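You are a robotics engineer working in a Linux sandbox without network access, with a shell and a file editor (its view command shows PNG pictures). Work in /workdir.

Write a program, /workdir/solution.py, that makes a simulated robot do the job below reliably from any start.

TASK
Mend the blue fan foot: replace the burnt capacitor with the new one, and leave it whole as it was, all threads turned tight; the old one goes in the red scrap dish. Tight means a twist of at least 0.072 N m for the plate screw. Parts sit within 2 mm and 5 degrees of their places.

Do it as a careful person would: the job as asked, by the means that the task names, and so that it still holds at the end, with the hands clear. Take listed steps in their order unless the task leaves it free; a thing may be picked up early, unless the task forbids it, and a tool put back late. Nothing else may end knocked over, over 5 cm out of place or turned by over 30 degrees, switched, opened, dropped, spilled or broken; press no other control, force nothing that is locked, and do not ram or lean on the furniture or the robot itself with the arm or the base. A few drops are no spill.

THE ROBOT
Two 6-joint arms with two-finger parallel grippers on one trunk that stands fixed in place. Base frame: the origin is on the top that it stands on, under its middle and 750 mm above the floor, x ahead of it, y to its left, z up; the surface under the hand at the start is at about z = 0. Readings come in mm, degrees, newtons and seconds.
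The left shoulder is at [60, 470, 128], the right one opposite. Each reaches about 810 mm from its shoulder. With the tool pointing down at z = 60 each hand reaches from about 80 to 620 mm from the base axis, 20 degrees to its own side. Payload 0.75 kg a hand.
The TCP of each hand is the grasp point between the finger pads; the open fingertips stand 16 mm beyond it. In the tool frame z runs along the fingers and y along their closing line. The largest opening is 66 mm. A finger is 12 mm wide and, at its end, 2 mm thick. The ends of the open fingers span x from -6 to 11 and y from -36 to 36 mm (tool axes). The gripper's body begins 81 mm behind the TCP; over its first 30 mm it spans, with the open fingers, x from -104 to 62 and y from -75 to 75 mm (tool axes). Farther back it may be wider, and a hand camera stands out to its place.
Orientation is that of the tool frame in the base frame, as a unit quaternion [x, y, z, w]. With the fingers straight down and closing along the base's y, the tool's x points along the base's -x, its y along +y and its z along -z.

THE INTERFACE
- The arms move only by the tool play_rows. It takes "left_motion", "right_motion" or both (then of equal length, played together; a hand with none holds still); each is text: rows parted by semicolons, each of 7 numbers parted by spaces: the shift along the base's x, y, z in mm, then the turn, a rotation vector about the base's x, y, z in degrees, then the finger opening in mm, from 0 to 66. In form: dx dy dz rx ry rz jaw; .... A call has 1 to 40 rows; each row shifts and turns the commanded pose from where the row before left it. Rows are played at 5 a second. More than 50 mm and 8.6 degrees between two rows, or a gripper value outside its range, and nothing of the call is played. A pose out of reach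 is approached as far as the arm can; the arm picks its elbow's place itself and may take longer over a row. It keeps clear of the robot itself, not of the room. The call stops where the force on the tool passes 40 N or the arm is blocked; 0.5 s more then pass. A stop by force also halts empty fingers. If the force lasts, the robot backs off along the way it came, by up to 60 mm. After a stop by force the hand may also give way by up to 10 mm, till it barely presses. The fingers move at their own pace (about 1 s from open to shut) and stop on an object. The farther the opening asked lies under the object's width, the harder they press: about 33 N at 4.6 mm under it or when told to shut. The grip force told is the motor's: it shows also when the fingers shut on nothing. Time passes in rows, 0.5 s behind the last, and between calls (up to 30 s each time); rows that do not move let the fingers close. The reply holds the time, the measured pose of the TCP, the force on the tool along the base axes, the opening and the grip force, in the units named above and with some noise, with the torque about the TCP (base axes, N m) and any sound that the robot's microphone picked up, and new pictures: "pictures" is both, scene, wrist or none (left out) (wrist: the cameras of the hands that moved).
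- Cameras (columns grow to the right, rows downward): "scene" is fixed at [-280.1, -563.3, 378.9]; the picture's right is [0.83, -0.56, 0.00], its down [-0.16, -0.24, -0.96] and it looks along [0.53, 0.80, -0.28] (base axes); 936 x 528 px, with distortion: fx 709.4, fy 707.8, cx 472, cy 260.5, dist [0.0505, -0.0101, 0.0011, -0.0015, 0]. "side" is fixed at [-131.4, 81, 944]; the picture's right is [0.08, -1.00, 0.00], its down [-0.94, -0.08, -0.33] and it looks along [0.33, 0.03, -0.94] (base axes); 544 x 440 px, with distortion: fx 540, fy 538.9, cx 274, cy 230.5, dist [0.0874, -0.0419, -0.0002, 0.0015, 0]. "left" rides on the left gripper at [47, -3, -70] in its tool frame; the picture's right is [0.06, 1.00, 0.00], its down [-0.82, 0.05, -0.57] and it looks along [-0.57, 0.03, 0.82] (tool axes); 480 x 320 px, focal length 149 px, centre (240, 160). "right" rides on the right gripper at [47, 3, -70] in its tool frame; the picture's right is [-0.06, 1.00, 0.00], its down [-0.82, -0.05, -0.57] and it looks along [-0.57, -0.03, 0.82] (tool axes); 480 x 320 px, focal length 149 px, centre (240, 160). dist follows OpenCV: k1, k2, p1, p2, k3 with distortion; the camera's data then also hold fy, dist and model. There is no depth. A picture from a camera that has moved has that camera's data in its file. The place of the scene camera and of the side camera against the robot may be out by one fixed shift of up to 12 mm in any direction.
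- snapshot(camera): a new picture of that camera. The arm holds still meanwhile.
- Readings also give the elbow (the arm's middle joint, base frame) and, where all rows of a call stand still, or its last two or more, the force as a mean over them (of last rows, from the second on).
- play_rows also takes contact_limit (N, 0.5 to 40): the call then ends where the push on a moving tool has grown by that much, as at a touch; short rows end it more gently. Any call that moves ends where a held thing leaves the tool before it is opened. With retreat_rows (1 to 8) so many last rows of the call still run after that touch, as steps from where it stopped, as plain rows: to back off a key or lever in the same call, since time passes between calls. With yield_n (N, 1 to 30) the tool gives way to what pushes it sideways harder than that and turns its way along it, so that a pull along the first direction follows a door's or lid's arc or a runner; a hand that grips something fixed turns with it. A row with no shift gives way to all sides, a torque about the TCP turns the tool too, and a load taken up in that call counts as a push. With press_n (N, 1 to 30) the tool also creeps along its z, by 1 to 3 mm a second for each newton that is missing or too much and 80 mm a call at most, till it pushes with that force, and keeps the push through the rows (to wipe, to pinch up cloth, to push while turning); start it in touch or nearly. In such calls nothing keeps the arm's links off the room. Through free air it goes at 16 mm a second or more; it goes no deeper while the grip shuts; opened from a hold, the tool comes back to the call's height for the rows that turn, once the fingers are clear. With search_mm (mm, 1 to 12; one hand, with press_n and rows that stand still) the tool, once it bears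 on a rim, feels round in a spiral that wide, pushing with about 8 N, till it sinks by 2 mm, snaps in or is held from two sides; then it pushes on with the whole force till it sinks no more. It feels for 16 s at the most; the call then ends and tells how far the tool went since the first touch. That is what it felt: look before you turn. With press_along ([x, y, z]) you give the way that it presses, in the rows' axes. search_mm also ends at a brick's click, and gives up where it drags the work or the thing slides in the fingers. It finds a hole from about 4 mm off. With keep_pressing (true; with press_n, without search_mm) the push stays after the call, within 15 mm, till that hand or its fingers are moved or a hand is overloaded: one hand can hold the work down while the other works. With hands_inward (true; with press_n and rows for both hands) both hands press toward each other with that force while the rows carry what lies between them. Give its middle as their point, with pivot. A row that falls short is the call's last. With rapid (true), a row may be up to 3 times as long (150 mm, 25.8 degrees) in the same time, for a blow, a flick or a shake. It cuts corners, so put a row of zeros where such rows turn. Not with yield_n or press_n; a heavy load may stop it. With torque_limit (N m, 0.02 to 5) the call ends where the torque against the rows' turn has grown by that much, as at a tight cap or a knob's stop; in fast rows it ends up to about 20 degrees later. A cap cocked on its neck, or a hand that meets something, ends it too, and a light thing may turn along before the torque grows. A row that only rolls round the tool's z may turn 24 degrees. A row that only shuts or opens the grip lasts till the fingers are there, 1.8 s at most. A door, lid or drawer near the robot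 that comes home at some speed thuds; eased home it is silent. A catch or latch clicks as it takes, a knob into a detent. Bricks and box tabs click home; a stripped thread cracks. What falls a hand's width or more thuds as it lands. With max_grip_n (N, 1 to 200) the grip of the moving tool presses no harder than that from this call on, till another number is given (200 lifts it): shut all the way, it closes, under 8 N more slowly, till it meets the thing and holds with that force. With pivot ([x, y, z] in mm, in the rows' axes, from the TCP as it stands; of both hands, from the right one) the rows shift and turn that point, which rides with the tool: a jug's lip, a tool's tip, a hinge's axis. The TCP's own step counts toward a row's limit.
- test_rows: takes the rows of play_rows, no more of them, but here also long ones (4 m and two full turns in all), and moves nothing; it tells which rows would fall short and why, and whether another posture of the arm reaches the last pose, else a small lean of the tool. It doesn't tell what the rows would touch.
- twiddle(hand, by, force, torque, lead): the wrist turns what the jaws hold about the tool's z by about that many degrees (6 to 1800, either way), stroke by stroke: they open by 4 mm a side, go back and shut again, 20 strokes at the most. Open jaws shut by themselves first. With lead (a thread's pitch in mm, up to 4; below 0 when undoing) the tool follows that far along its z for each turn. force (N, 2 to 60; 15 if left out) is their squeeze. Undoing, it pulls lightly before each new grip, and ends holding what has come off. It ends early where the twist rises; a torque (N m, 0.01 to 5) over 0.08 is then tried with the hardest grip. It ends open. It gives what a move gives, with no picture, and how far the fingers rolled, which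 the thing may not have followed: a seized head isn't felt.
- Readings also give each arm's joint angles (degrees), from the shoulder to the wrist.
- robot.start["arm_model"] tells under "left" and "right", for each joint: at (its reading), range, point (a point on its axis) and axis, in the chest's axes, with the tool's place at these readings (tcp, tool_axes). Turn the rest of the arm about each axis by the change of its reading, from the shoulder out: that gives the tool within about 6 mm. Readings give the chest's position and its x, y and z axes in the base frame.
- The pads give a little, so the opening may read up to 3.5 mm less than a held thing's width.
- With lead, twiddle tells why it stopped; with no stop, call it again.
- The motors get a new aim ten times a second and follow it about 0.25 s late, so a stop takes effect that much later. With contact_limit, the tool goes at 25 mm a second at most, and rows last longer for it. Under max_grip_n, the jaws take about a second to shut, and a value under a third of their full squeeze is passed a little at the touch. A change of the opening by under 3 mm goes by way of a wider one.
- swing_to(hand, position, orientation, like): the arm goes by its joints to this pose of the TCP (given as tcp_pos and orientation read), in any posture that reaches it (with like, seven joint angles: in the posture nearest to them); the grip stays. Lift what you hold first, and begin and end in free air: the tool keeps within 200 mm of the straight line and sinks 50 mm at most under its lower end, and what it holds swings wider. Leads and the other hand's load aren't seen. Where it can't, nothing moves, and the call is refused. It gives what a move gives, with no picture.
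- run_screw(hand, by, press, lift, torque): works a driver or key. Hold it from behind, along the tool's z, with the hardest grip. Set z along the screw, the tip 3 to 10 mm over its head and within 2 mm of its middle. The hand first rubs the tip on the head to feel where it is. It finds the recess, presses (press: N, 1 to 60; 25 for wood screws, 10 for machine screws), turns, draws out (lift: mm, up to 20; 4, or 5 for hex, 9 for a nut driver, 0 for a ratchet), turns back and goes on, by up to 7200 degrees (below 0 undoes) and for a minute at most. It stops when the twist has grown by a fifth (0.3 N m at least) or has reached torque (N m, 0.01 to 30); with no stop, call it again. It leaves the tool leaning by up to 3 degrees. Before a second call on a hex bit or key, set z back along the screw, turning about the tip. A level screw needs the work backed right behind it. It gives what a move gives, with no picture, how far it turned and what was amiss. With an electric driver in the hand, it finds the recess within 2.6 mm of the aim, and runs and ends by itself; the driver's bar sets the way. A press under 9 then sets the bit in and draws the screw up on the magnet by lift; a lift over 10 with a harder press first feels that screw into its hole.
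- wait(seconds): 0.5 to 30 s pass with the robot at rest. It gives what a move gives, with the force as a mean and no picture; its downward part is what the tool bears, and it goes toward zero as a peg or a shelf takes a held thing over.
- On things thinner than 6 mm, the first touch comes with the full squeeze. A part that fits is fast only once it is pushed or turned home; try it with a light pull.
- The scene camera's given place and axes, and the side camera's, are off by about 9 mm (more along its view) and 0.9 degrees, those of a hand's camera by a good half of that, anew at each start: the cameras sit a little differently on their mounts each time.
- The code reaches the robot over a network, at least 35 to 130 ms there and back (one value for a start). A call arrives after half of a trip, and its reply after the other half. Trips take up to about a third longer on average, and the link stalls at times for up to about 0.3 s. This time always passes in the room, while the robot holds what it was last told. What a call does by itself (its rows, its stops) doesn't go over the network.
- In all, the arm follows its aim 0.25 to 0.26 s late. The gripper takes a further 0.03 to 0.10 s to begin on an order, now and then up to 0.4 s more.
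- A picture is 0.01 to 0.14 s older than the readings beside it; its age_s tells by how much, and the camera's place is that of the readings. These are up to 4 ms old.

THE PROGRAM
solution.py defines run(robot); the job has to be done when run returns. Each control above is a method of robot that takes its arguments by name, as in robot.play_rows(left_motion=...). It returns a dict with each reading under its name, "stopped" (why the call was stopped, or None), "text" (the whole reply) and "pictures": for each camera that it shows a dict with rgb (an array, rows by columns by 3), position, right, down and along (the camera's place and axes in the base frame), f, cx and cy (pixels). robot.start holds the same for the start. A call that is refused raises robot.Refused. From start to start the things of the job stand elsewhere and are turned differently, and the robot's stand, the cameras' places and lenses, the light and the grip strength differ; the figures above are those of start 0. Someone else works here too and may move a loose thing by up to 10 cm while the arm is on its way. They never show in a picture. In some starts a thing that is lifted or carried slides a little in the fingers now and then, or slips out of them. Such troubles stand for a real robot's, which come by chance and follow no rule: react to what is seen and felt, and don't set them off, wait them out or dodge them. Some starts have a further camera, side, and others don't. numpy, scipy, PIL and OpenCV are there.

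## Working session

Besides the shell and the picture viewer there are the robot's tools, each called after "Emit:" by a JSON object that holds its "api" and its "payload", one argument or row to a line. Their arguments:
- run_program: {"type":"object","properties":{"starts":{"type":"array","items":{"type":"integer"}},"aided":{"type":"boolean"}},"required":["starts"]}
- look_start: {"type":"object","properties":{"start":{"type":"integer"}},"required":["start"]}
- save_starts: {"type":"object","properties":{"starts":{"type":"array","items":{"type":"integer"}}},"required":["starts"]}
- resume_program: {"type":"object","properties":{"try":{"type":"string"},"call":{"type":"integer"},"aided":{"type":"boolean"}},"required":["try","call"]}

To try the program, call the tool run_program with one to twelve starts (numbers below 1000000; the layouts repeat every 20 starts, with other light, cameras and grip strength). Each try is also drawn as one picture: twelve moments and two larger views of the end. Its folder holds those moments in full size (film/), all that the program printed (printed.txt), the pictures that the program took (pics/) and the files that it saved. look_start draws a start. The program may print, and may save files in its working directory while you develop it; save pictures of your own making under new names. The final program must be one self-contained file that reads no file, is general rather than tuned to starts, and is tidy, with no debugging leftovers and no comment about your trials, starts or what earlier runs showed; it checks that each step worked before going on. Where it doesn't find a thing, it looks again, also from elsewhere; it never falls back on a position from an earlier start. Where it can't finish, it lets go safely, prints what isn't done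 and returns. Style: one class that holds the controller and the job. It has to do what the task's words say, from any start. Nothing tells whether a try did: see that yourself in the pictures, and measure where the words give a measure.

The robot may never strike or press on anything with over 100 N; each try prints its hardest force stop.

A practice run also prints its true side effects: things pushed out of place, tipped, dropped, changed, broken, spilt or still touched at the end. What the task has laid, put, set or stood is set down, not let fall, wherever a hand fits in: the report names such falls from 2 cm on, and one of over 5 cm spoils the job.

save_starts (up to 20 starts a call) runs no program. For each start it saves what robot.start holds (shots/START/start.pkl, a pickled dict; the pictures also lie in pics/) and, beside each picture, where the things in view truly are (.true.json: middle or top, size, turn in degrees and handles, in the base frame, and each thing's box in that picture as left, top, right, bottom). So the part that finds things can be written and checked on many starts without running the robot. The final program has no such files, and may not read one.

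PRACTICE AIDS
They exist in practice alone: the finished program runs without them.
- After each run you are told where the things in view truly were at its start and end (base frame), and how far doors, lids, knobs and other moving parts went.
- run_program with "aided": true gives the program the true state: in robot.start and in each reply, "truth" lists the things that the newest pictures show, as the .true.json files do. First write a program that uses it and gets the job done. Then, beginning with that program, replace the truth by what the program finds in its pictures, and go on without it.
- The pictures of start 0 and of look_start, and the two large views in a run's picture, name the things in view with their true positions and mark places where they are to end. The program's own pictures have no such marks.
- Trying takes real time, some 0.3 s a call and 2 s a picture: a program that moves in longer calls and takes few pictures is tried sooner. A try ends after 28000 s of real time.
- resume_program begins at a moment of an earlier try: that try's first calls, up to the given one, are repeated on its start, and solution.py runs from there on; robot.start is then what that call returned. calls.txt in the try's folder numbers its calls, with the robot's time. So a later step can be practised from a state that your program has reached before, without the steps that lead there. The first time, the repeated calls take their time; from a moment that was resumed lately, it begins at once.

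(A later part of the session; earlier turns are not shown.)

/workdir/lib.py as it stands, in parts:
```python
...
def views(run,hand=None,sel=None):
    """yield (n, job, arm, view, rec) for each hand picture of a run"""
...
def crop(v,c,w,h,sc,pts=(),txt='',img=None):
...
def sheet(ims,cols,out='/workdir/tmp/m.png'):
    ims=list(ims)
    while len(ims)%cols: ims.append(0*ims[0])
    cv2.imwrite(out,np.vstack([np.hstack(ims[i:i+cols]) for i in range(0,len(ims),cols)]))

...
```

Emit:
{"api": "run_program", "payload": {
  "starts": [423,424,425,426,427,428,429,431,434,436],
  "aided": true
}}

```text
start 423: the program ran to its end; ended at 214 s after 152 calls; force stops 0; side effects: none; picture: runs/051_start423/film.png
truly, at the start (base frame, mm): bottom plate middle [185.0, 30.0, 55.0], turned -90.0 degrees; new capacitor middle [340.0, -65.0, 13.0], turned 160.0 degrees; plate screw middle [130.0, 85.0, 47.0], turned -90.0 degrees; plate screw middle [240.0, 85.0, 47.0], turned -90.0 degrees; plate screw middle [130.0, -25.0, 47.0], turned -90.0 degrees; plate screw middle [240.0, -25.0, 47.0], turned -90.0 degrees; red scrap dish top [137.0, 180.0, 12.0], turned 98.0 degrees; cross screwdriver middle [255.0, -175.0, 112.0], turned 173.0 degrees; blue fan foot middle [185.0, 30.0, 30.0], turned -90.0 degrees; repair tray middle [185.0, 30.0, 42.0], turned -90.0 degrees; fan foot leaflet middle [466.0, 115.0, 133.0], turned -90.0 degrees; red scrap dish middle [137.0, 180.0, 17.0], turned 98.0 degrees
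truly, at the end (base frame, mm): bottom plate middle [186.0, -44.0, 55.0], turned -89.0 degrees; new capacitor middle [348.0, -78.0, 13.0], turned 172.0 degrees; plate screw middle [129.0, 10.0, 47.0], turned -89.0 degrees; plate screw middle [239.0, 12.0, 47.0], turned -89.0 degrees; plate screw middle [132.0, -100.0, 47.0], turned -89.0 degrees; plate screw middle [242.0, -98.0, 47.0], turned -89.0 degrees; red scrap dish top [135.0, 111.0, 12.0], turned 99.0 degrees; cross screwdriver middle [318.0, -55.0, 19.0], turned -114.0 degrees; blue fan foot middle [186.0, -44.0, 30.0], turned -89.0 degrees; repair tray middle [186.0, -43.0, 42.0], turned -89.0 degrees; fan foot leaflet middle [466.0, 115.0, 133.0], turned -90.0 degrees; red scrap dish middle [135.0, 111.0, 17.0], turned 99.0 degrees
Trouble with rescue: a pose is out of the right arm's reach.
Trouble with rescue: a pose is out of the right arm's reach.
Trouble with rescue: a pose is out of the right arm's reach.
Trouble with rescue: a pose is out of the right arm's reach.
Trouble with rescue: a pose is out of the right arm's reach.

start 424: the program ran to its end; ended at 708 s after 535 calls; force stops 0; side effects: none; picture: runs/051_start424/film.png
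truly, at the start (base frame, mm): bottom plate middle [185.0, 30.0, 55.0], turned -90.0 degrees; new capacitor middle [141.0, -118.0, 21.0], turned -107.0 degrees; plate screw middle [130.0, 85.0, 47.0], turned -90.0 degrees; plate screw middle [240.0, 85.0, 47.0], turned -90.0 degrees; plate screw middle [130.0, -25.0, 47.0], turned -90.0 degrees; plate screw middle [240.0, -25.0, 47.0], turned -90.0 degrees; red scrap dish top [255.0, 215.0, 12.0], turned -90.0 degrees; cross screwdriver middle [257.0, -175.0, 112.0], turned 176.0 degrees; fan foot leaflet middle [440.0, 93.0, 133.0], turned -94.0 degrees; blue fan foot middle [185.0, 30.0, 30.0], turned -90.0 degrees; repair tray middle [185.0, 30.0, 42.0], turned -90.0 degrees; red scrap dish middle [255.0, 215.0, 17.0], turned -90.0 degrees
truly, at the end (base frame, mm): bottom plate middle [185.0, -51.0, 55.0], turned -90.0 degrees; new capacitor middle [141.0, -197.0, 21.0], turned -108.0 degrees; plate screw middle [130.0, 4.0, 47.0], turned -89.0 degrees; plate screw middle [240.0, 4.0, 47.0], turned -89.0 degrees; plate screw middle [131.0, -106.0, 47.0], turned -90.0 degrees; plate screw middle [241.0, -106.0, 47.0], turned -89.0 degrees; red scrap dish top [254.0, 141.0, 12.0], turned -89.0 degrees; blue fan foot middle [185.0, -51.0, 30.0], turned -90.0 degrees; repair tray middle [185.0, -50.0, 42.0], turned -90.0 degrees; cross screwdriver middle [247.0, -255.0, 99.0], turned -163.0 degrees; red scrap dish middle [254.0, 141.0, 17.0], turned -89.0 degrees; fan foot leaflet middle [440.0, 93.0, 133.0], turned -94.0 degrees
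Trouble with rescue: the screwdriver doesn't go into its holder.
Trouble with rescue: the fallen screwdriver isn't found.
Trouble with rescue: the fallen screwdriver isn't found.
Trouble with rescue: the fallen screwdriver isn't found.
Trouble with rescue: the fallen screwdriver isn't found.

start 425: the program ran to its end; ended at 392 s after 280 calls; force stops 0; side effects: none; picture: runs/051_start425/film.png
truly, at the start (base frame, mm): bottom plate middle [185.0, 30.0, 55.0], turned -90.0 degrees; new capacitor middle [320.0, -15.0, 13.0], turned -86.0 degrees; plate screw middle [130.0, 85.0, 47.0], turned -90.0 degrees; plate screw middle [240.0, 85.0, 47.0], turned -90.0 degrees; plate screw middle [130.0, -25.0, 47.0], turned -90.0 degrees; plate screw middle [240.0, -25.0, 47.0], turned -90.0 degrees; red scrap dish top [255.0, 215.0, 12.0], turned -90.0 degrees; cross screwdriver middle [257.0, -175.0, 112.0], turned 176.0 degrees; fan foot leaflet middle [459.0, 144.0, 133.0], turned -86.0 degrees; blue fan foot middle [185.0, 30.0, 30.0], turned -90.0 degrees; repair tray middle [185.0, 30.0, 42.0], turned -90.0 degrees; red scrap dish middle [255.0, 215.0, 17.0], turned -90.0 degrees
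truly, at the end (base frame, mm): bottom plate middle [186.0, -46.0, 55.0], turned -89.0 degrees; new capacitor middle [320.0, -15.0, 13.0], turned -86.0 degrees; plate screw middle [129.0, 7.0, 47.0], turned -89.0 degrees; plate screw middle [239.0, 10.0, 47.0], turned -89.0 degrees; plate screw middle [132.0, -103.0, 47.0], turned -89.0 degrees; plate screw middle [242.0, -100.0, 47.0], turned -89.0 degrees; red scrap dish top [252.0, 146.0, 12.0], turned -88.0 degrees; cross screwdriver middle [362.0, -263.0, 10.0], turned 68.0 degrees; blue work shorts middle [391.0, -455.0, 29.0], its own corners (two of the hem, then the upper outer ends) [[356.0, -501.0, 2.0], [453.0, -490.0, 1.0], [458.0, -496.0, 35.0], [391.0, -542.0, 1.0]], the middle of its top edge [479.0, -443.0, 55.0], 24% lying open; red scrap dish middle [252.0, 146.0, 17.0], turned -88.0 degrees; repair tray middle [186.0, -45.0, 42.0], turned -89.0 degrees; blue fan foot middle [186.0, -46.0, 30.0], turned -89.0 degrees; fan foot leaflet middle [459.0, 144.0, 133.0], turned -86.0 degrees
Trouble with rescue: the fallen screwdriver can't be gripped.
Trouble with rescue: the fallen screwdriver can't be gripped.
Trouble with rescue: the fallen screwdriver can't be gripped.
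Trouble with rescue: the screwdriver doesn't stand in its holder.
Trouble with rescue: the fallen screwdriver can't be gripped.

start 426: the program ran to its end; ended at 415 s after 298 calls; force stops 0; side effects: none; picture: runs/051_start426/film.png
truly, at the start (base frame, mm): bottom plate middle [185.0, 30.0, 55.0], turned -90.0 degrees; new capacitor middle [337.0, 8.0, 13.0], turned 95.0 degrees; plate screw middle [130.0, 85.0, 47.0], turned -90.0 degrees; plate screw middle [240.0, 85.0, 47.0], turned -90.0 degrees; plate screw middle [130.0, -25.0, 47.0], turned -90.0 degrees; plate screw middle [240.0, -25.0, 47.0], turned -90.0 degrees; red scrap dish top [218.0, 185.0, 12.0], turned 9.0 degrees; cross screwdriver middle [257.0, -175.0, 112.0], turned 176.0 degrees; fan foot leaflet middle [470.0, 69.0, 133.0], turned -90.0 degrees; red scrap dish middle [218.0, 185.0, 17.0], turned 9.0 degrees; repair tray middle [185.0, 30.0, 42.0], turned -90.0 degrees; blue fan foot middle [185.0, 30.0, 30.0], turned -90.0 degrees
truly, at the end (base frame, mm): bottom plate middle [187.0, -48.0, 55.0], turned -89.0 degrees; new capacitor middle [334.0, 11.0, 13.0], turned 91.0 degrees; plate screw middle [131.0, 7.0, 47.0], turned -89.0 degrees; plate screw middle [241.0, 8.0, 47.0], turned -89.0 degrees; plate screw middle [133.0, -103.0, 47.0], turned -89.0 degrees; plate screw middle [243.0, -102.0, 47.0], turned -89.0 degrees; red scrap dish top [218.0, 112.0, 12.0], turned 10.0 degrees; cross screwdriver middle [295.0, -80.0, 24.0], turned -133.0 degrees; blue fan foot middle [187.0, -48.0, 30.0], turned -89.0 degrees; repair tray middle [187.0, -47.0, 42.0], turned -89.0 degrees; red scrap dish middle [218.0, 112.0, 17.0], turned 10.0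 degrees; fan foot leaflet middle [471.0, 70.0, 133.0], turned -89.0 degrees
Trouble with rescue: a pose is out of the right arm's reach.
Trouble with rescue: a pose is out of the right arm's reach.
Trouble with rescue: a pose is out of the right arm's reach.
Trouble with rescue: a pose is out of the right arm's reach.
Trouble with rescue: a pose is out of the right arm's reach.

start 427: the program ran to its end; ended at 487 s after 351 calls; force stops 0; side effects: none; picture: runs/051_start427/film.png
truly, at the start (base frame, mm): bottom plate middle [185.0, 80.0, 55.0], turned -90.0 degrees; new capacitor middle [248.0, -62.0, 21.0], turned -102.0 degrees; plate screw middle [130.0, 135.0, 47.0], turned -90.0 degrees; plate screw middle [240.0, 135.0, 47.0], turned -90.0 degrees; plate screw middle [130.0, 25.0, 47.0], turned -90.0 degrees; plate screw middle [240.0, 25.0, 47.0], turned -90.0 degrees; red scrap dish top [255.0, 265.0, 12.0], turned -90.0 degrees; blue work shorts middle [390.0, -405.0, 29.0], its own corners (two of the hem, then the upper outer ends) [[356.0, -451.0, 2.0], [452.0, -440.0, 1.0], [458.0, -446.0, 35.0], [391.0, -492.0, 1.0]], the middle of its top edge [479.0, -394.0, 55.0], 24% lying open; red scrap dish middle [255.0, 265.0, 17.0], turned -90.0 degrees; fan foot leaflet middle [444.0, 173.0, 133.0], turned -91.0 degrees; cross screwdriver middle [257.0, -125.0, 112.0], turned 176.0 degrees; blue fan foot middle [185.0, 80.0, 30.0], turned -90.0 degrees; repair tray middle [185.0, 80.0, 42.0], turned -90.0 degrees
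truly, at the end (base frame, mm): bottom plate middle [186.0, -45.0, 55.0], turned -89.0 degrees; new capacitor middle [251.0, -182.0, 21.0], turned -99.0 degrees; plate screw middle [130.0, 9.0, 47.0], turned -89.0 degrees; plate screw middle [240.0, 11.0, 47.0], turned -89.0 degrees; plate screw middle [131.0, -101.0, 47.0], turned -89.0 degrees; plate screw middle [241.0, -99.0, 47.0], turned -89.0 degrees; red scrap dish top [251.0, 148.0, 12.0], turned -88.0 degrees; blue fan foot middle [186.0, -45.0, 30.0], turned -89.0 degrees; repair tray middle [185.0, -44.0, 42.0], turned -89.0 degrees; cross screwdriver middle [97.0, 74.0, 16.0], turned -126.0 degrees; red scrap dish middle [251.0, 148.0, 17.0], turned -88.0 degrees; blue work shorts middle [390.0, -405.0, 29.0], its own corners (two of the hem, then the upper outer ends) [[356.0, -451.0, 2.0], [452.0, -440.0, 1.0], [458.0, -446.0, 35.0], [391.0, -492.0, 1.0]], the middle of its top edge [479.0, -394.0, 55.0], 24% lying open; fan foot leaflet middle [444.0, 173.0, 133.0], turned -91.0 degrees
Trouble with rescue: a pose is out of the right arm's reach.
Trouble with rescue: a pose is out of the right arm's reach.
Trouble with rescue: a pose is out of the right arm's reach.
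Trouble with rescue: a pose is out of the right arm's reach.
Trouble with rescue: a pose is out of the right arm's reach.

start 428: the program ran to its end; ended at 443 s after 286 calls; force stops 0; side effects: none; picture: runs/051_start428/film.png
truly, at the start (base frame, mm): bottom plate middle [185.0, 80.0, 55.0], turned -90.0 degrees; new capacitor middle [183.0, -119.0, 21.0], turned 70.0 degrees; plate screw middle [130.0, 135.0, 47.0], turned -90.0 degrees; plate screw middle [240.0, 135.0, 47.0], turned -90.0 degrees; plate screw middle [130.0, 25.0, 47.0], turned -90.0 degrees; plate screw middle [240.0, 25.0, 47.0], turned -90.0 degrees; red scrap dish top [217.0, 218.0, 12.0], turned 5.0 degrees; blue work shorts middle [390.0, -405.0, 29.0], its own corners (two of the hem, then the upper outer ends) [[356.0, -451.0, 2.0], [452.0, -440.0, 1.0], [458.0, -446.0, 35.0], [391.0, -492.0, 1.0]], the middle of its top edge [479.0, -394.0, 55.0], 24% lying open; red scrap dish middle [217.0, 218.0, 17.0], turned 5.0 degrees; fan foot leaflet middle [473.0, 156.0, 133.0], turned -78.0 degrees; cross screwdriver middle [257.0, -125.0, 112.0], turned 176.0 degrees
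truly, at the end (base frame, mm): bottom plate middle [188.0, -43.0, 55.0], turned -89.0 degrees; new capacitor middle [210.0, -263.0, 16.0], turned 43.0 degrees; plate screw middle [133.0, 11.0, 47.0], turned -89.0 degrees; plate screw middle [243.0, 13.0, 47.0], turned -89.0 degrees; plate screw middle [134.0, -99.0, 47.0], turned -89.0 degrees; plate screw middle [244.0, -97.0, 47.0], turned -89.0 degrees; red scrap dish top [218.0, 102.0, 12.0], turned 7.0 degrees; cross screwdriver middle [280.0, -234.0, 106.0], turned 39.0 degrees; blue work shorts middle [390.0, -405.0, 29.0], its own corners (two of the hem, then the upper outer ends) [[356.0, -451.0, 2.0], [452.0, -440.0, 1.0], [458.0, -446.0, 35.0], [391.0, -492.0, 1.0]], the middle of its top edge [479.0, -394.0, 55.0], 24% lying open; repair tray middle [188.0, -42.0, 42.0], turned -89.0 degrees; blue fan foot middle [188.0, -43.0, 30.0], turned -89.0 degrees; red scrap dish middle [218.0, 102.0, 17.0], turned 7.0 degrees; fan foot leaflet middle [473.0, 156.0, 133.0], turned -78.0 degrees

start 429: the program ran to its end; ended at 248 s after 171 calls; force stops 0; side effects: none; picture: runs/051_start429/film.png
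truly, at the start (base frame, mm): bottom plate middle [185.0, 30.0, 55.0], turned -90.0 degrees; new capacitor middle [138.0, -158.0, 21.0], turned -127.0 degrees; plate screw middle [130.0, 85.0, 47.0], turned -90.0 degrees; plate screw middle [240.0, 85.0, 47.0], turned -90.0 degrees; plate screw middle [130.0, -25.0, 47.0], turned -90.0 degrees; plate screw middle [240.0, -25.0, 47.0], turned -90.0 degrees; red scrap dish top [255.0, 215.0, 12.0], turned -90.0 degrees; cross screwdriver middle [257.0, -175.0, 112.0], turned 176.0 degrees; fan foot leaflet middle [452.0, 54.0, 133.0], turned -81.0 degrees; blue fan foot middle [185.0, 30.0, 30.0], turned -90.0 degrees; repair tray middle [185.0, 30.0, 42.0], turned -90.0 degrees; red scrap dish middle [255.0, 215.0, 17.0], turned -90.0 degrees
truly, at the end (base frame, mm): bottom plate middle [186.0, -46.0, 55.0], turned -89.0 degrees; new capacitor middle [141.0, -233.0, 21.0], turned -126.0 degrees; plate screw middle [130.0, 8.0, 47.0], turned -89.0 degrees; plate screw middle [240.0, 9.0, 47.0], turned -89.0 degrees; plate screw middle [131.0, -102.0, 47.0], turned -89.0 degrees; plate screw middle [241.0, -101.0, 47.0], turned -89.0 degrees; red scrap dish top [253.0, 145.0, 12.0], turned -89.0 degrees; blue fan foot middle [186.0, -46.0, 30.0], turned -89.0 degrees; repair tray middle [186.0, -46.0, 42.0], turned -89.0 degrees; cross screwdriver middle [287.0, 66.0, 43.0], turned -122.0 degrees; red scrap dish middle [253.0, 145.0, 17.0], turned -89.0 degrees; fan foot leaflet middle [452.0, 54.0, 133.0], turned -81.0 degrees
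Trouble with rescue: the fallen screwdriver isn't found.
Trouble with rescue: the fallen screwdriver isn't found.
Trouble with rescue: the fallen screwdriver isn't found.
Trouble with rescue: the fallen screwdriver isn't found.
Trouble with rescue: the fallen screwdriver isn't found.

start 431: the program ran to its end; ended at 244 s after 173 calls; force stops 0; side effects: none; picture: runs/051_start431/film.png
truly, at the start (base frame, mm): bottom plate middle [185.0, 30.0, 55.0], turned -90.0 degrees; new capacitor middle [329.0, 78.0, 13.0], turned 18.0 degrees; plate screw middle [130.0, 85.0, 47.0], turned -90.0 degrees; plate screw middle [240.0, 85.0, 47.0], turned -90.0 degrees; plate screw middle [130.0, -25.0, 47.0], turned -90.0 degrees; plate screw middle [240.0, -25.0, 47.0], turned -90.0 degrees; red scrap dish top [151.0, 176.0, 12.0], turned 24.0 degrees; cross screwdriver middle [257.0, -175.0, 112.0], turned 176.0 degrees; fan foot leaflet middle [472.0, 23.0, 133.0], turned -93.0 degrees; blue fan foot middle [185.0, 30.0, 30.0], turned -90.0 degrees; repair tray middle [185.0, 30.0, 42.0], turned -90.0 degrees; red scrap dish middle [151.0, 176.0, 17.0], turned 24.0 degrees
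truly, at the end (base frame, mm): bottom plate middle [189.0, -43.0, 55.0], turned -89.0 degrees; new capacitor middle [329.0, 78.0, 13.0], turned 18.0 degrees; plate screw middle [133.0, 12.0, 47.0], turned -89.0 degrees; plate screw middle [243.0, 13.0, 47.0], turned -89.0 degrees; plate screw middle [134.0, -98.0, 47.0], turned -89.0 degrees; plate screw middle [244.0, -97.0, 47.0], turned -89.0 degrees; red scrap dish top [153.0, 108.0, 12.0], turned 25.0 degrees; blue fan foot middle [189.0, -43.0, 30.0], turned -89.0 degrees; repair tray middle [188.0, -42.0, 42.0], turned -89.0 degrees; red scrap dish middle [153.0, 108.0, 17.0], turned 25.0 degrees; cross screwdriver middle [111.0, -220.0, 43.0], turned 85.0 degrees; fan foot leaflet middle [472.0, 23.0, 133.0], turned -93.0 degrees
Trouble with rescue: the fallen screwdriver isn't found.
Trouble with rescue: the fallen screwdriver isn't found.
Trouble with rescue: the fallen screwdriver isn't found.
Trouble with rescue: the fallen screwdriver isn't found.
Trouble with rescue: the fallen screwdriver isn't found.

start 434: the program ran to its end; ended at 395 s after 279 calls; force stops 0; side effects: none; picture: runs/051_start434/film.png
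truly, at the start (base frame, mm): bottom plate middle [185.0, 80.0, 55.0], turned -90.0 degrees; new capacitor middle [334.0, 88.0, 13.0], turned -44.0 degrees; plate screw middle [130.0, 135.0, 47.0], turned -90.0 degrees; plate screw middle [240.0, 135.0, 47.0], turned -90.0 degrees; plate screw middle [130.0, 25.0, 47.0], turned -90.0 degrees; plate screw middle [240.0, 25.0, 47.0], turned -90.0 degrees; red scrap dish top [255.0, 265.0, 12.0], turned -90.0 degrees; blue work shorts middle [390.0, -405.0, 29.0], its own corners (two of the hem, then the upper outer ends) [[356.0, -451.0, 2.0], [452.0, -440.0, 1.0], [458.0, -446.0, 35.0], [391.0, -492.0, 1.0]], the middle of its top edge [479.0, -394.0, 55.0], 24% lying open; cross screwdriver middle [257.0, -125.0, 112.0], turned 176.0 degrees; red scrap dish middle [255.0, 265.0, 17.0], turned -90.0 degrees; fan foot leaflet middle [477.0, 118.0, 133.0], turned -90.0 degrees
truly, at the end (base frame, mm): bottom plate middle [185.0, -44.0, 55.0], turned -89.0 degrees; new capacitor middle [334.0, 88.0, 13.0], turned -44.0 degrees; plate screw middle [129.0, 9.0, 47.0], turned -89.0 degrees; plate screw middle [239.0, 12.0, 47.0], turned -89.0 degrees; plate screw middle [132.0, -101.0, 47.0], turned -89.0 degrees; plate screw middle [242.0, -98.0, 47.0], turned -89.0 degrees; red scrap dish top [251.0, 149.0, 12.0], turned -88.0 degrees; blue fan foot middle [185.0, -44.0, 30.0], turned -89.0 degrees; cross screwdriver middle [296.0, -26.0, 26.0], turned -76.0 degrees; repair tray middle [185.0, -44.0, 42.0], turned -89.0 degrees; red scrap dish middle [251.0, 149.0, 17.0], turned -88.0 degrees; fan foot leaflet middle [478.0, 118.0, 133.0], turned -90.0 degrees
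Trouble with rescue: a pose is out of the right arm's reach.
Trouble with rescue: a pose is out of the right arm's reach.
Trouble with rescue: a pose is out of the right arm's reach.
Trouble with rescue: a pose is out of the right arm's reach.
Trouble with rescue: a pose is out of the right arm's reach.

start 436: the program ran to its end; ended at 389 s after 248 calls; force stops 0; side effects: none; picture: runs/051_start436/film.png
truly, at the start (base frame, mm): bottom plate middle [185.0, 30.0, 55.0], turned -90.0 degrees; new capacitor middle [326.0, -61.0, 13.0], turned 153.0 degrees; plate screw middle [130.0, 85.0, 47.0], turned -90.0 degrees; plate screw middle [240.0, 85.0, 47.0], turned -90.0 degrees; plate screw middle [130.0, -25.0, 47.0], turned -90.0 degrees; plate screw middle [240.0, -25.0, 47.0], turned -90.0 degrees; red scrap dish top [144.0, 170.0, 12.0], turned -178.0 degrees; cross screwdriver middle [257.0, -175.0, 112.0], turned 176.0 degrees; fan foot leaflet middle [469.0, 47.0, 133.0], turned -92.0 degrees; blue fan foot middle [185.0, 30.0, 30.0], turned -90.0 degrees; repair tray middle [185.0, 30.0, 42.0], turned -90.0 degrees; red scrap dish middle [144.0, 170.0, 17.0], turned -178.0 degrees
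truly, at the end (base frame, mm): bottom plate middle [191.0, -43.0, 55.0], turned -89.0 degrees; new capacitor middle [332.0, -61.0, 13.0], turned 151.0 degrees; plate screw middle [135.0, 11.0, 47.0], turned -89.0 degrees; plate screw middle [245.0, 13.0, 47.0], turned -89.0 degrees; plate screw middle [137.0, -99.0, 47.0], turned -89.0 degrees; plate screw middle [247.0, -97.0, 47.0], turned -89.0 degrees; red scrap dish top [147.0, 101.0, 12.0], turned -178.0 degrees; cross screwdriver middle [-14.0, -191.0, 8.0], turned -42.0 degrees; blue fan foot middle [191.0, -43.0, 30.0], turned -89.0 degrees; repair tray middle [190.0, -43.0, 42.0], turned -89.0 degrees; red scrap dish middle [147.0, 101.0, 17.0], turned -178.0 degrees
Trouble with rescue: the fallen screwdriver can't be gripped.
Trouble with rescue: the fallen screwdriver can't be gripped.
Trouble with rescue: the fallen screwdriver can't be gripped.
Trouble with rescue: the fallen screwdriver can't be gripped.
Trouble with rescue: the fallen screwdriver can't be gripped.
```

```bash
cd /workdir; for s in 423 424 425 426 427 428 429 431 434 436; do echo "== $s"; grep -E "DROPPED|RESCUED|FAIL|  !" runs/051_start$s/dbg.txt | cut -c1-190 | awk '{k=$0; sub(/^#[0-9]+ /,"",k); if(k!=p)print; p=k}' | head -12; done
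```

```text
== 423
#81 DROPPED blue fa 186 -44 30 y-89 t0 | cross s 318 -55 19 y-114 t43 [[[340.0, -3.0, 17.0]]]
#91 FAIL require:45 < travel:495 < see_handle:1243 < find_handle:1256 < raise_driver:1270 < check_driver:1291 RuntimeError: a pose is out of the right arm's reach
#152 RESCUED False cross s 318 -55 19 y-114 t43 | blue fa 186 -44 30 y-89 t0
== 424
#83 DROPPED cross s 228 -152 17 y-176 t156 | blue fa 188 -49 30 y-89 t0 [[[284.0, -148.0, 26.0]]]
#341 FAIL return_driver:1338 < check_driver:1292 RuntimeError: the screwdriver doesn't go into its holder
#465 FAIL find_handle:1263 < raise_driver:1270 < check_driver:1291 < put_driver_back:1408 RuntimeError: the fallen screwdriver isn't found
#488 FAIL find_handle:1263 < raise_driver:1270 < check_driver:1291 RuntimeError: the fallen screwdriver isn't found
#535 RESCUED False blue fa 185 -51 30 y-90 t0 | cross s 247 -255 99 y-163 t22
== 425
#80 DROPPED cross s 280 -151 37 y140 t159 | blue fa 186 -46 30 y-89 t0 [[[322.0, -187.0, 24.0]]]
#104 FAIL require:45 < raise_driver:1277 < check_driver:1291 RuntimeError: the fallen screwdriver can't be gripped
#262 FAIL require:45 < check_driver:1293 RuntimeError: the screwdriver doesn't stand in its holder
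#279 FAIL require:45 < raise_driver:1277 < check_driver:1291 RuntimeError: the fallen screwdriver can't be gripped
#280 RESCUED False cross s 362 -263 10 y68 t137 | blue fa 186 -46 30 y-89 t0
== 426
#83 DROPPED cross s 193 -149 48 y54 t101 | blue fa 187 -48 30 y-89 t0 [[[161.0, -192.0, 31.0]]]
#175 RESCUED True cross s 267 -255 112 y-47 t87 | blue fa 187 -48 30 y-89 t0
#197 DROPPED cross s 295 -80 24 y-133 t159 | blue fa 187 -48 30 y-89 t0 [[[334.0, -39.0, 22.0]]]
#213 FAIL require:45 < travel:495 < see_handle:1243 < find_handle:1256 < raise_driver:1270 < check_driver:1291 RuntimeError: a pose is out of the right arm's reach
#298 RESCUED False cross s 295 -80 24 y-133 t159 | blue fa 187 -48 30 y-89 t0
== 427
#85 DROPPED cross s 223 -142 23 y175 t169 | blue fa 186 -45 30 y-89 t0 [[[280.0, -146.0, 24.0]]]
#265 RESCUED True cross s 247 -261 109 y-143 t76 | blue fa 185 -45 30 y-89 t0
#286 DROPPED blue fa 186 -45 30 y-89 t0 | cross s 97 74 16 y-126 t157 [[[130.0, 120.0, 23.0]]]
#294 FAIL require:45 < travel:495 < see_handle:1243 < find_handle:1256 < raise_driver:1270 < check_driver:1291 RuntimeError: a pose is out of the right arm's reach
#351 RESCUED False blue fa 186 -45 30 y-89 t0 | cross s 97 74 16 y-126 t157
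== 428
#85 DROPPED cross s 240 -142 50 y119 t73 | blue fa 189 -43 30 y-89 t0 [[[266.0, -189.0, 33.0]]]
#173 RESCUED True cross s 281 -239 106 y22 t86 | blue fa 189 -43 30 y-89 t0
#195 DROPPED cross s 174 -204 26 y45 t29 | blue fa 189 -43 30 y-89 t0 [[[134.0, -244.0, 29.0]]]
#286 RESCUED True cross s 280 -234 106 y39 t68 | blue fa 188 -43 30 y-89 t0
== 429
#80 DROPPED blue fa 186 -46 30 y-89 t0 | cross s 287 66 43 y-122 t22 [[[315.0, 111.0, 24.0]]]
#94 FAIL find_handle:1263 < raise_driver:1270 < check_driver:1291 RuntimeError: the fallen screwdriver isn't found
#171 RESCUED False blue fa 186 -46 30 y-89 t0 | cross s 287 66 43 y-122 t22
== 431
#82 DROPPED cross s 111 -220 43 y85 t43 | blue fa 189 -43 30 y-89 t0 [[[106.0, -275.0, 32.0]]]
#96 FAIL find_handle:1263 < raise_driver:1270 < check_driver:1291 RuntimeError: the fallen screwdriver isn't found
#173 RESCUED False blue fa 189 -43 30 y-89 t0 | cross s 111 -220 43 y85 t43
== 434
#86 DROPPED cross s 143 -170 40 y91 t165 | blue fa 185 -44 30 y-89 t0 [[[144.0, -225.0, 29.0]]]
#167 RESCUED True cross s 263 -248 112 y-146 t85 | blue fa 185 -44 30 y-89 t0
#188 DROPPED blue fa 185 -44 30 y-89 t0 | cross s 296 -26 26 y-76 t41 [[[283.0, 28.0, 27.0]]]
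#202 FAIL require:45 < travel:495 < see_handle:1243 < find_handle:1256 < raise_driver:1270 < check_driver:1291 RuntimeError: a pose is out of the right arm's reach
#279 RESCUED False blue fa 185 -44 30 y-89 t0 | cross s 296 -26 26 y-76 t41
== 436
#82 DROPPED cross s 43 -169 12 y-49 t178 | blue fa 185 -45 30 y-89 t0 [[[6.0, -126.0, 15.0]]]
  ! 95 play_rows ["right hand out of reach, approached as far as the arm can: row 9 (row 9: the arm would meet the robot's body; short by 15.0 mm and 0.0 degrees)"]
#104 FAIL require:45 < raise_driver:1277 < check_driver:1291 RuntimeError: the fallen screwdriver can't be gripped
  ! 123 play_rows ["right hand out of reach, approached as far as the arm can: row 9 (row 9: the arm would meet the robot's body; short by 23.0 mm and 0.0 degrees)"]
#137 FAIL require:45 < raise_driver:1277 < check_driver:1291 RuntimeError: the fallen screwdriver can't be gripped
  ! 156 play_rows ["right hand out of reach, approached as far as the arm can: row 9 (row 9: the arm would meet the robot's body; short by 35.0 mm and 0.0 degrees)"]
#173 FAIL require:45 < raise_driver:1277 < check_driver:1291 RuntimeError: the fallen screwdriver can't be gripped
  ! 192 play_rows ["right hand out of reach, approached as far as the arm can: row 8 (row 8: the arm would meet the robot's body; short by 6.0 mm and 0.0 degrees)"]
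#212 FAIL require:45 < raise_driver:1277 < check_driver:1291 RuntimeError: the fallen screwdriver can't be gripped
  ! 231 play_rows ["right hand out of reach, approached as far as the arm can: row 9 (row 9: the arm would meet the robot's body; short by 25.0 mm and 0.0 degrees)"]
#247 FAIL require:45 < raise_driver:1277 < check_driver:1291 RuntimeError: the fallen screwdriver can't be gripped
#248 RESCUED False cross s -14 -191 8 y-42 t173 | blue fa 191 -43 30 y-89 t0
```

```bash
cd /workdir && for s in 431 429; do echo "== $s"; sed -n '/DROPPED/,/FAIL/p' runs/051_start$s/dbg.txt | sed 's/array//g; s/np.float[0-9]*//g' | cut -c1-230 | head -16; done; echo == 425;  sed -n '/DROPPED/,$p' runs/051_start425/dbg.txt | sed 's/array//g' | grep -v reds | cut -c1-200 | head -60
```

```text
== 431
#82 DROPPED cross s 111 -220 43 y85 t43 | blue fa 189 -43 30 y-89 t0 [[[106.0, -275.0, 32.0]]]
#90 reds [(([ -92.49, -270.51,   20.00]), 35.06007385253906)] cross s 111 -220 43 y85 t43 | blue fa 189 -43 30 y-89 t0
#92 reds [(([ -85.13, -175.40,   20.00]), 33.14611053466797)] cross s 111 -220 43 y85 t43
#94 reds [(([558.76,  10.27,  20.00]), 40.01637649536133)] cross s 111 -220 43 y85 t43 | blue fa 189 -43 30 y-89 t0
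#96 reds [(([533.82, 150.65,  20.00]), 52.059303283691406)] blue fa 189 -43 30 y-89 t0 | cross s 111 -220 43 y85 t43
#96 FAIL find_handle:1263 < raise_driver:1270 < check_driver:1291 RuntimeError: the fallen screwdriver isn't found
== 429
#80 DROPPED blue fa 186 -46 30 y-89 t0 | cross s 287 66 43 y-122 t22 [[[315.0, 111.0, 24.0]]]
#88 reds [] blue fa 186 -46 30 y-89 t0 | cross s 287 66 43 y-122 t22
#90 reds [] cross s 287 66 43 y-122 t22
#92 reds [] blue fa 186 -46 30 y-89 t0 | cross s 287 66 43 y-122 t22
#94 reds [(([152.55, 193.35,  20.00]), 16.62887954711914)] blue fa 186 -46 30 y-89 t0 | cross s 287 66 43 y-122 t22
#94 FAIL find_handle:1263 < raise_driver:1270 < check_driver:1291 RuntimeError: the fallen screwdriver isn't found
== 425
#80 DROPPED cross s 280 -151 37 y140 t159 | blue fa 186 -46 30 y-89 t0 [[[322.0, -187.0, 24.0]]]
[ 125.71 -146.67  130.18] [ 132.86 -141.71   42.32] 88.28430164996374
[[  -0.82   -0.57    0.00  131.42]
 [  -0.57    0.82    0.00 -142.71]
 [  -0.00    0.00   -1.00   97.36]
 [   0.00    0.00    0.00    1.00]] 12 [ 46.91  10.02 102.61   0.64  68.52  10.94]
#104 FAIL require:45 < raise_driver:1277 < check_driver:1291 RuntimeError: the fallen screwdriver can't be gripped
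    cross s 280 -151 37 y140 t159
[ 125.14 -146.45  131.52] [ 132.87 -141.75   42.31] 89.6642156163903
[[  -0.85   -0.52    0.00  131.15]
 [  -0.52    0.85    0.00 -142.80]
 [  -0.00    0.00   -1.00   98.71]
 [   0.00    0.00    0.00    1.00]] 12 [ 46.93   9.88 102.53   0.64  68.75  14.41]
#134 FAIL require:45 < raise_driver:1277 < check_driver:1291 RuntimeError: the fallen screwdriver can't be gripped
    cross s 280 -151 37 y140 t159
[ 125.28 -146.64  131.31] [ 132.38 -142.15   48.65] 83.08823063801485
[[  -0.84   -0.54    0.00  131.23]
 [  -0.54    0.84    0.00 -142.88]
 [  -0.00    0.00   -1.00   98.50]
 [   0.00    0.00    0.00    1.00]] 12 [ 46.91   9.89 102.55   0.64  68.71  13.27]
#164 FAIL require:45 < raise_driver:1277 < check_driver:1291 RuntimeError: the fallen screwdriver can't be gripped
    cross s 280 -151 37 y140 t159
[ 102.97 -116.14   42.25] [ 161.36 -169.57   16.03] 83.37586921766732
[[   0.74   -0.68    0.00  126.45]
 [  -0.68   -0.74   -0.00 -137.62]
 [   0.00    0.00   -1.00   34.61]
 [   0.00    0.00    0.00    1.00]] 6.612300031375987 [ 47.98  15.61 107.99   0.57  57.51 -90.80]
#196 cross s -3 -95 300 y-179 t109 t 287.1 [-166.60  -42.87  259.63] [179.89   0.31  55.88] F [ 0.00  0.00 -1.00] Mz -0.04 o 31.9
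#197 cross s -5 -95 232 y-178 t109 t 289.9 [-168.14  -42.81  191.37] [-179.97    0.37   55.95] F [-1.10 -1.50 -0.50] Mz -0.04 o 31.9
#198 cross s 86 -92 230 y-179 t109 t 293.1 [-77.23 -42.38 189.88] [179.96   0.40  56.03] F [-0.60 -0.50 -1.60] Mz -0.03 o 31.9
#199 cross s 57 -92 194 y-178 t158 t 296.5 [-83.48 -41.83 189.97] [-179.78    0.17    0.00] F [0.00 2.50 0.40] Mz 0.0 o 31.9
#200 cross s 57 -91 264 y-178 t158 t 299.2 [-83.78 -40.61 259.78] [-179.75    0.34   -0.12] F [0.30 2.70 1.20] Mz 0.07 o 31.9
#202 tip [  9.15  -0.40 164.00] 31.9
[  75.14 -206.11   83.00] 0.18829470872879028 [  9.15  -0.40 164.00]
#244 in [  76.02 -206.82   13.60] [-0.10  1.10 -0.40] cross s 303 -225 183 y36 t157
#262 FAIL require:45 < check_driver:1293 RuntimeError: the screwdriver doesn't stand in its holder
    cross s 362 -263 10 y68 t137
[ 133.55 -305.52   21.27] [ 163.40 -227.71   14.16] 83.6384681870535
[[  -0.35   -0.93    0.06  147.67]
 [  -0.92    0.36    0.16 -268.71]
 [  -0.17    0.00   -0.98   22.64]
 [   0.00    0.00    0.00    1.00]] -2.358834246518043 [ 24.68   3.72 129.03  11.52  41.85 -53.46]
#279 FAIL require:45 < raise_driver:1277 < check_driver:1291 RuntimeError: the fallen screwdriver can't be gripped
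    cross s 362 -263 10 y68 t137
#280 RESCUED False cross s 362 -263 10 y68 t137 | blue fa 186 -46 30 y-89 t0
```

```bash
cd /workdir && echo == 424;  sed -n '/DROPPED/,$p' runs/051_start424/dbg.txt | sed 's/array//g' | grep -v reds | cut -c1-200 | head -40; echo == 427;  sed -n '/DROPPED/,/RESCUED/p' runs/051_start427/dbg.txt | sed 's/array//g' | grep -v reds | cut -c1-200 | head -30; cat tmp/v.py
```

```text
== 424
#83 DROPPED cross s 228 -152 17 y-176 t156 | blue fa 188 -49 30 y-89 t0 [[[284.0, -148.0, 26.0]]]
[130.71 -99.92  39.76] [  51.15 -102.65   29.80] 80.22265352985517
[[   0.94    0.03   -0.34   92.28]
 [   0.03   -1.00   -0.01 -101.24]
 [  -0.34    0.00   -0.94   40.05]
 [   0.00    0.00    0.00    1.00]] 9.191935270639291 [  49.68   23.61   96.29   11.73   73.61 -139.36]
#108 cross s 24 -90 198 y7 t103 t 178.9 [-163.14  -41.44  255.64] [-0.27  0.40 47.31] F [ 1.00  2.10 -1.30] Mz 0.05 o 32.8
#109 cross s 21 -91 128 y6 t103 t 181.9 [-166.30  -41.99  185.99] [-0.04 -0.10 47.38] F [-0.20  1.00 -0.80] Mz -0.05 o 32.8
#110 cross s 96 -94 127 y-80 t91 t 185.1 [-77.77 -43.17 185.68] [-0.20 -0.16 47.74] F [-0.40 -2.60 -1.10] Mz -0.08 o 32.6
#111 cross s 97 -93 122 y-113 t90 t 188.2 [-81.23 -41.47 189.42] [ 0.26 -0.00  0.57] F [-1.30  1.20 -0.60] Mz 0.04 o 31.4
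#112 cross s 102 -95 190 y-98 t90 t 191.0 [-76.27 -43.76 257.38] [-0.38 -0.45  0.07] F [ 0.60 -1.20 -1.80] Mz 0.03 o 31.4
#114 tip [  1.27  -3.01 164.00] 31.4
[  75.45 -205.32   83.00] 0.48696959018707275 [  1.27  -3.01 164.00]
#147 in [  79.46 -202.74   55.59] [ 1.90  2.80 14.20] cross s 259 -258 153 y101 t90
#150 tip [  4.96  -1.38 164.00] 31.4
[  74.45 -205.82   83.00] 0.4512391686439514 [  4.96  -1.38 164.00]
#185 in [  77.47 -203.32   57.92] [ 2.00  3.20 15.80] cross s 258 -259 155 y86 t91
#188 tip [  8.50  -0.47 164.00] 31.4
[  73.95 -205.82   83.00] 0.48469847440719604 [  8.50  -0.47 164.00]
#223 in [  78.77 -203.23   52.32] [ 1.40  4.70 13.20] cross s 259 -260 150 y125 t90
#226 tip [ 13.67   0.79 164.00] 31.4
[  73.95 -205.82   83.00] 0.46756628155708313 [ 13.67   0.79 164.00]
#259 in [  75.62 -203.56   55.58] [ 3.30  0.50 13.40] cross s 256 -258 153 y53 t91
#262 tip [ 16.11   0.80 164.00] 31.4
[  73.45 -206.82   83.00] 0.4568726122379303 [ 16.11   0.80 164.00]
#298 in [  78.38 -201.85   44.73] [ 2.80  3.20 12.80] cross s 258 -258 142 y165 t89
#301 tip [ 22.17   1.17 164.00] 31.4
[  71.95 -206.82   83.00] 0.47446897625923157 [ 22.17   1.17 164.00]
#340 in [  75.07 -206.38   58.67] [-0.40  4.50 14.10] cross s 257 -263 157 y117 t90
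#341 FAIL return_driver:1338 < check_driver:1292 RuntimeError: the screwdriver doesn't go into its holder
    cross s 254 -260 194 y176 t88
#347 tip [ 24.13   3.50 164.00] 31.4
[  70.45 -207.32   83.00] 0.44824910163879395 [ 24.13   3.50 164.00]
#383 in [  74.71 -203.47   47.18] [ 2.00  3.80 13.40] cross s 255 -260 146 y145 t89
#386 tip [-20.84  -1.39 164.00] 31.4
[  70.95 -208.32   83.00] 0.4887225925922394 [-20.84  -1.39 164.00]
#430 in [  71.56 -207.87   14.10] [-0.30  0.00  1.20] cross s 238 -271 117 y-152 t73
#465 FAIL find_handle:1263 < raise_driver:1270 < check_driver:1291 < put_driver_back:1408 RuntimeError: the fallen screwdriver isn't found
    cross s 247 -255 99 y-163 t22
#488 FAIL find_handle:1263 < raise_driver:1270 < check_driver:1291 RuntimeError: the fallen screwdriver isn't found
== 427
#85 DROPPED cross s 223 -142 23 y175 t169 | blue fa 186 -45 30 y-89 t0 [[[280.0, -146.0, 24.0]]]
[ 130.49  -40.76 -700.68] [  82.24 -112.17  139.61] 844.6975693393177
[ 139.66  -46.37 -805.38] [  81.69 -110.22  139.71] 949.0259576120587
[ 129.25 -107.90   31.21] [ 48.04 -98.46  33.35] 81.7757882232841
[[   0.93   -0.12   -0.34   90.78]
 [  -0.11   -0.99    0.04 -103.43]
 [  -0.34    0.00   -0.94   37.06]
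 [   0.00    0.00    0.00    1.00]] 12 [  47.01   23.22   97.98   18.16   72.95 -136.78]
#123 cross s 21 -90 200 y5 t100 t 203.1 [-164.14  -41.80  254.96] [ 0.19  0.16 55.76] F [ 0.80  2.00 -1.00] Mz 0.01 o 31.5
#124 cross s 19 -90 129 y5 t100 t 205.9 [-165.06  -41.86  184.40] [ 0.04  0.12 55.86] F [ 0.40  0.30 -0.50] Mz -0.01 o 31.5
#125 cross s 95 -89 129 y168 t89 t 209.2 [-77.78 -41.64 185.46] [ 0.29 -0.24 56.31] F [-1.20  0.60 -0.70] Mz 0.03 o 31.5
#126 cross s 96 -87 126 y166 t88 t 212.6 [-82.09 -41.09 190.13] [0.55 0.32 0.53] F [-0.40  1.80  0.00] Mz 0.01 o 31.5
#127 cross s 101 -89 196 y176 t89 t 215.4 [-78.44 -42.42 260.09] [ 0.15 -0.01  0.07] F [ 0.00 -0.80 -1.10] Mz -0.02 o 31.5
#129 tip [  0.24   0.05 164.00] 31.5
[  71.83 -205.01   83.00] 0.167824387550354 [  0.24   0.05 164.00]
#166 in [  75.69 -201.68   55.39] [ 3.80  2.60 14.10] cross s 256 -253 154 y56 t91
#169 tip [  1.58   0.00 164.00] 31.5
[  71.83 -205.01   83.00] 0.2773899435997009 [  1.58   0.00 164.00]
#205 in [  77.10 -201.12   48.87] [ 5.80  2.70 15.90] cross s 256 -253 148 y116 t90
#208 tip [-20.37   0.86 164.00] 31.5
[  71.83 -205.51   83.00] 0.3213038742542267 [-20.37   0.86 164.00]
#250 in [  73.16 -205.39   13.51] [-1.60 -0.50 -0.50] cross s 247 -262 116 y-144 t78
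#265 RESCUED True cross s 247 -261 109 y-143 t76 | blue fa 185 -45 30 y-89 t0
#286 DROPPED blue fa 186 -45 30 y-89 t0 | cross s 97 74 16 y-126 t157 [[[130.0, 120.0, 23.0]]]
#294 FAIL require:45 < travel:495 < see_handle:1243 < find_handle:1256 < raise_driver:1270 < check_driver:1291 RuntimeError: a pose is out of the right arm's reach
    cross s 97 74 16 y-126 t157
#307 FAIL require:45 < travel:495 < see_handle:1243 < find_handle:1256 < raise_driver:1270 < check_driver:1291 RuntimeError: a pose is out of the right arm's reach
    cross s 97 74 16 y-126 t157
#320 FAIL require:45 < travel:495 < see_handle:1243 < find_handle:1256 < raise_driver:1270 < check_driver:1291 RuntimeError: a pose is out of the right arm's reach
    cross s 97 74 16 y-126 t157
from lib import *
ims=[]
for n,j,a,v,r in views(sys.argv[1],'right'):
    ims.append(crop(v,(240,160),480,320,1,txt=n))
sheet(ims[int(sys.argv[2]):][:9],3)
```

```bash
cd /workdir && cat lib.py | head -50; cat src/20_sight.py | sed -n 1,60p; cat > tmp/v2.py <<'E'
from lib import *
ims=[]
for run,ns in (('051_start425',range(86,94)),('051_start431',range(89,95)),('051_start429',range(87,95))):
    k=0
    for n,j,a,v,r in views(run,'right'):
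        if n in ns and k<4: ims.append(crop(v,(240,160),480,320,1,txt=run[-3:]+' %d'%n)); k+=1
sheet(ims[:12],3)
E
./py tmp/v2.py
```

```text
import pickle,sys,numpy as np,glob,os
sys.path.insert(0,'/workdir')
from core import *
np.set_printoptions(precision=2, suppress=True, linewidth=220, floatmode='fixed')
class Fake:
    def __init__(s,start): s.start=start
    def snapshot(s,camera): return s.rep
def views(run,hand=None,sel=None):
    """yield (n, job, arm, view, rec) for each hand picture of a run"""
    L=pickle.load(open(f'/workdir/runs/{run}/log.pkl','rb'))
    F=Fake(L[0]); j=FanFootRepair(F)
    for r in L[1:]:
        for nm in ('left','right'):
            if nm in r.get('pictures',{}) and hand in (None,nm) and 'state' in r and (sel is None or r['n'] in sel):
                j.__dict__.update(pickle.loads(r['state'])); F.rep=r; a=getattr(j,nm)
                v=j.picture(a); v.rgb=r['pictures'][nm]['rgb']
                yield r['n'],j,a,v,r
def crop(v,c,w,h,sc,pts=(),txt='',img=None):
    x0,y0=int(c[0])-w//2,int(c[1])-h//2
    im=v.rgb[...,::-1] if img is None else np.clip(img,0,255).astype(np.uint8)
    if im.ndim==2: im=np.dstack([im]*3)
    im=cv2.copyMakeBorder(im,300,300,300,300,0)[y0+300:y0+300+h,x0+300:x0+300+w]
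    im=cv2.resize(im,None,fx=sc,fy=sc,interpolation=cv2.INTER_CUBIC)
    for k,P in enumerate(pts):
        for p in np.reshape(P,(-1,2)):
            cv2.circle(im,tuple(np.int32(np.clip(((p-[x0,y0])+.5)*sc*16,-1e6,1e6))),18,[(0,255,0),(0,0,255),(255,255,0),(255,0,255)][k%4],-1,cv2.LINE_AA,4)
    cv2.putText(im,str(txt),(2,12),0,.42,(0,255,255))
    return im
def sheet(ims,cols,out='/workdir/tmp/m.png'):
    ims=list(ims)
    while len(ims)%cols: ims.append(0*ims[0])
    cv2.imwrite(out,np.vstack([np.hstack(ims[i:i+cols]) for i in range(0,len(ims),cols)]))

def plan(v,cam,c,half,res,z,img=None):
    """top view: image right = -y, up = +x"""
    x,y=np.mgrid[half:-half:-res,half:-half:-res]
    px=project(v,cam,np.stack([x+c[0],y+c[1],np.full(x.shape,float(z))],-1)).astype(np.float32)
    im=np.ascontiguousarray(v.rgb[...,::-1]) if img is None else np.clip(img,0,255).astype(np.uint8)
    im=cv2.remap(im,px[...,0],px[...,1],cv2.INTER_CUBIC)
    return im if im.ndim==3 else np.dstack([im]*3)
def mark(im,c,half,res,pts,col=(0,255,0)):
    for p in np.reshape(pts,(-1,np.shape(pts)[-1])):
        cv2.circle(im,(int((half-(p[1]-c[1]))/res*16),int((half-(p[0]-c[0]))/res*16)),14,col,-1,cv2.LINE_AA,4)
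    return im
def circ(c,r,n=24):
    a=np.arange(n)*2*np.pi/n
    return np.array(c,float)+r*np.c_[np.cos(a),np.sin(a),0*a][:,:len(c)]
def state(run,n):
    L=pickle.load(open(f'/workdir/runs/{run}/log.pkl','rb'))
    return SimpleNamespace(**pickle.loads([r for r in L if r.get('n')==n][0]['state']))
    # ------------------------------------------------------------------ sight

    def picture(self, arm):
        """A picture of the hand's camera, with the fingers masked and the colours balanced."""
        shot = self.robot.snapshot(camera=arm.name)["pictures"][arm.name]
        rgb = shot["rgb"].astype(np.float32)
        view = SimpleNamespace(f=shot["f"], centre=np.array([shot["cx"], shot["cy"]]) - 0.5, opening=arm.opening,
                               light=rgb @ np.float32([0.299, 0.587, 0.114]), camera=self.pose(arm) @ arm.mount)
        fingers = np.zeros(view.light.shape, np.uint8)
        for side in (-1, 1):
            outline = project(view, arm.mount, (FINGER_OUTLINE + [0, arm.opening / 2, 0]) * [1, side, 1])
            cv2.fillPoly(fingers, [np.round(outline).astype(np.int32)], 1)
        view.free = np.pad(1 - cv2.dilate(fingers, np.ones((5, 5)))[3:-3, 3:-3], 3).astype(np.float32)
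        core = cv2.erode(fingers, np.ones((9, 9))) > 0
        black = rgb[core & (view.light <= np.percentile(view.light[core], 70))].mean(0)
        colours = cv2.blur(rgb, (3, 3))[(view.free > 0) & (rgb.max(2) < 248)]
        ranked = colours[np.argsort(colours.sum(1))]
        white = np.median(ranked[int(0.8 * len(ranked)):int(0.97 * len(ranked))], axis=0)
        view.colour = cv2.GaussianBlur(np.maximum((rgb - black) / np.maximum(white - black, 10) * 125 + 25, 0),
                                       (0, 0), 0.7)
        red, green, blue = cv2.split(view.colour)
        view.red = (red - green - abs(green - blue)) / (red + green + blue + 60)
        view.blue = np.clip(((blue - red) / (blue + red + 80) - 0.09) / 0.08, 0, 1) * view.free
        return view

    @staticmethod
    def finger_edges(opening):
        points, tangents = [], []
        counts = (20, 4, 30, 8, 10, 8) if opening > 40 else (20, 4, 30)
        for side in (-1, 1):
            for (first, last), count in zip(FINGER_EDGES, counts):
                margin = 0.25 if count == 4 else 0.1
                shares = np.linspace(margin, 1 - margin, count)[:, None]
                points.append((first + shares * (last - first) + [0, opening / 2, 0]) * [1, side, 1])
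                tangents += [-side * (last - first) * [1, side, 1] / np.linalg.norm(last - first)] * count
        return np.vstack(points), np.array(tangents)

    def fit_mount(self, arm, views):
        """How the camera sits on the hand, from the edges of the fingers; and the share of edges that agree."""
        grid = np.arange(-21, 21.1, 1.5)
        shifts = np.stack(np.meshgrid(grid, grid, grid), -1).reshape(-1, 3)
        shifts = shifts[np.linalg.norm(shifts @ arm.mount[:3, :3] / [3, 3, 6], axis=1) < 4.5]
        edges, score = [(view, *self.finger_edges(view.opening)) for view in views], 0
        for view, points, tangents in edges:
            normals = 3 * edge_pixels(view, arm.mount, points, tangents)[1]
            pixels, image = project(view, arm.mount, points - shifts[:, None]), np.log(view.light + 15)
            score = score + np.clip(sample(image, pixels + normals) - sample(image, pixels - normals), -0.5, 0.5).sum(1)
        x = np.r_[shifts[np.argmax(score)], 0, 0, 0]
        for reach in (6, 4, 3, 2, 2):
            seen = []
            for view, points, tangents in edges:
                pixels, normals = edge_pixels(view, nudge(arm.mount, x), points, tangents)
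                found, slope = find_edges(view.light, pixels, normals, reach)
                seen.append(np.c_[points, found, normals][slope > 4])
            points, found, normals = np.split(np.vstack(seen), [3, 5], axis=1)
            x, misses, _ = robust_step(
                lambda s: ((project(views[0], nudge(arm.mount, s), points) - found) * normals).sum(1) * 6 / reach,
                x, np.diag(np.array([4, 4, 6, 0.2, 0.2, 0.2]) ** -2.0))
        return nudge(arm.mount, x), np.sum(abs(misses) < 1.5) / sum(len(e[1]) for e in edges)
```

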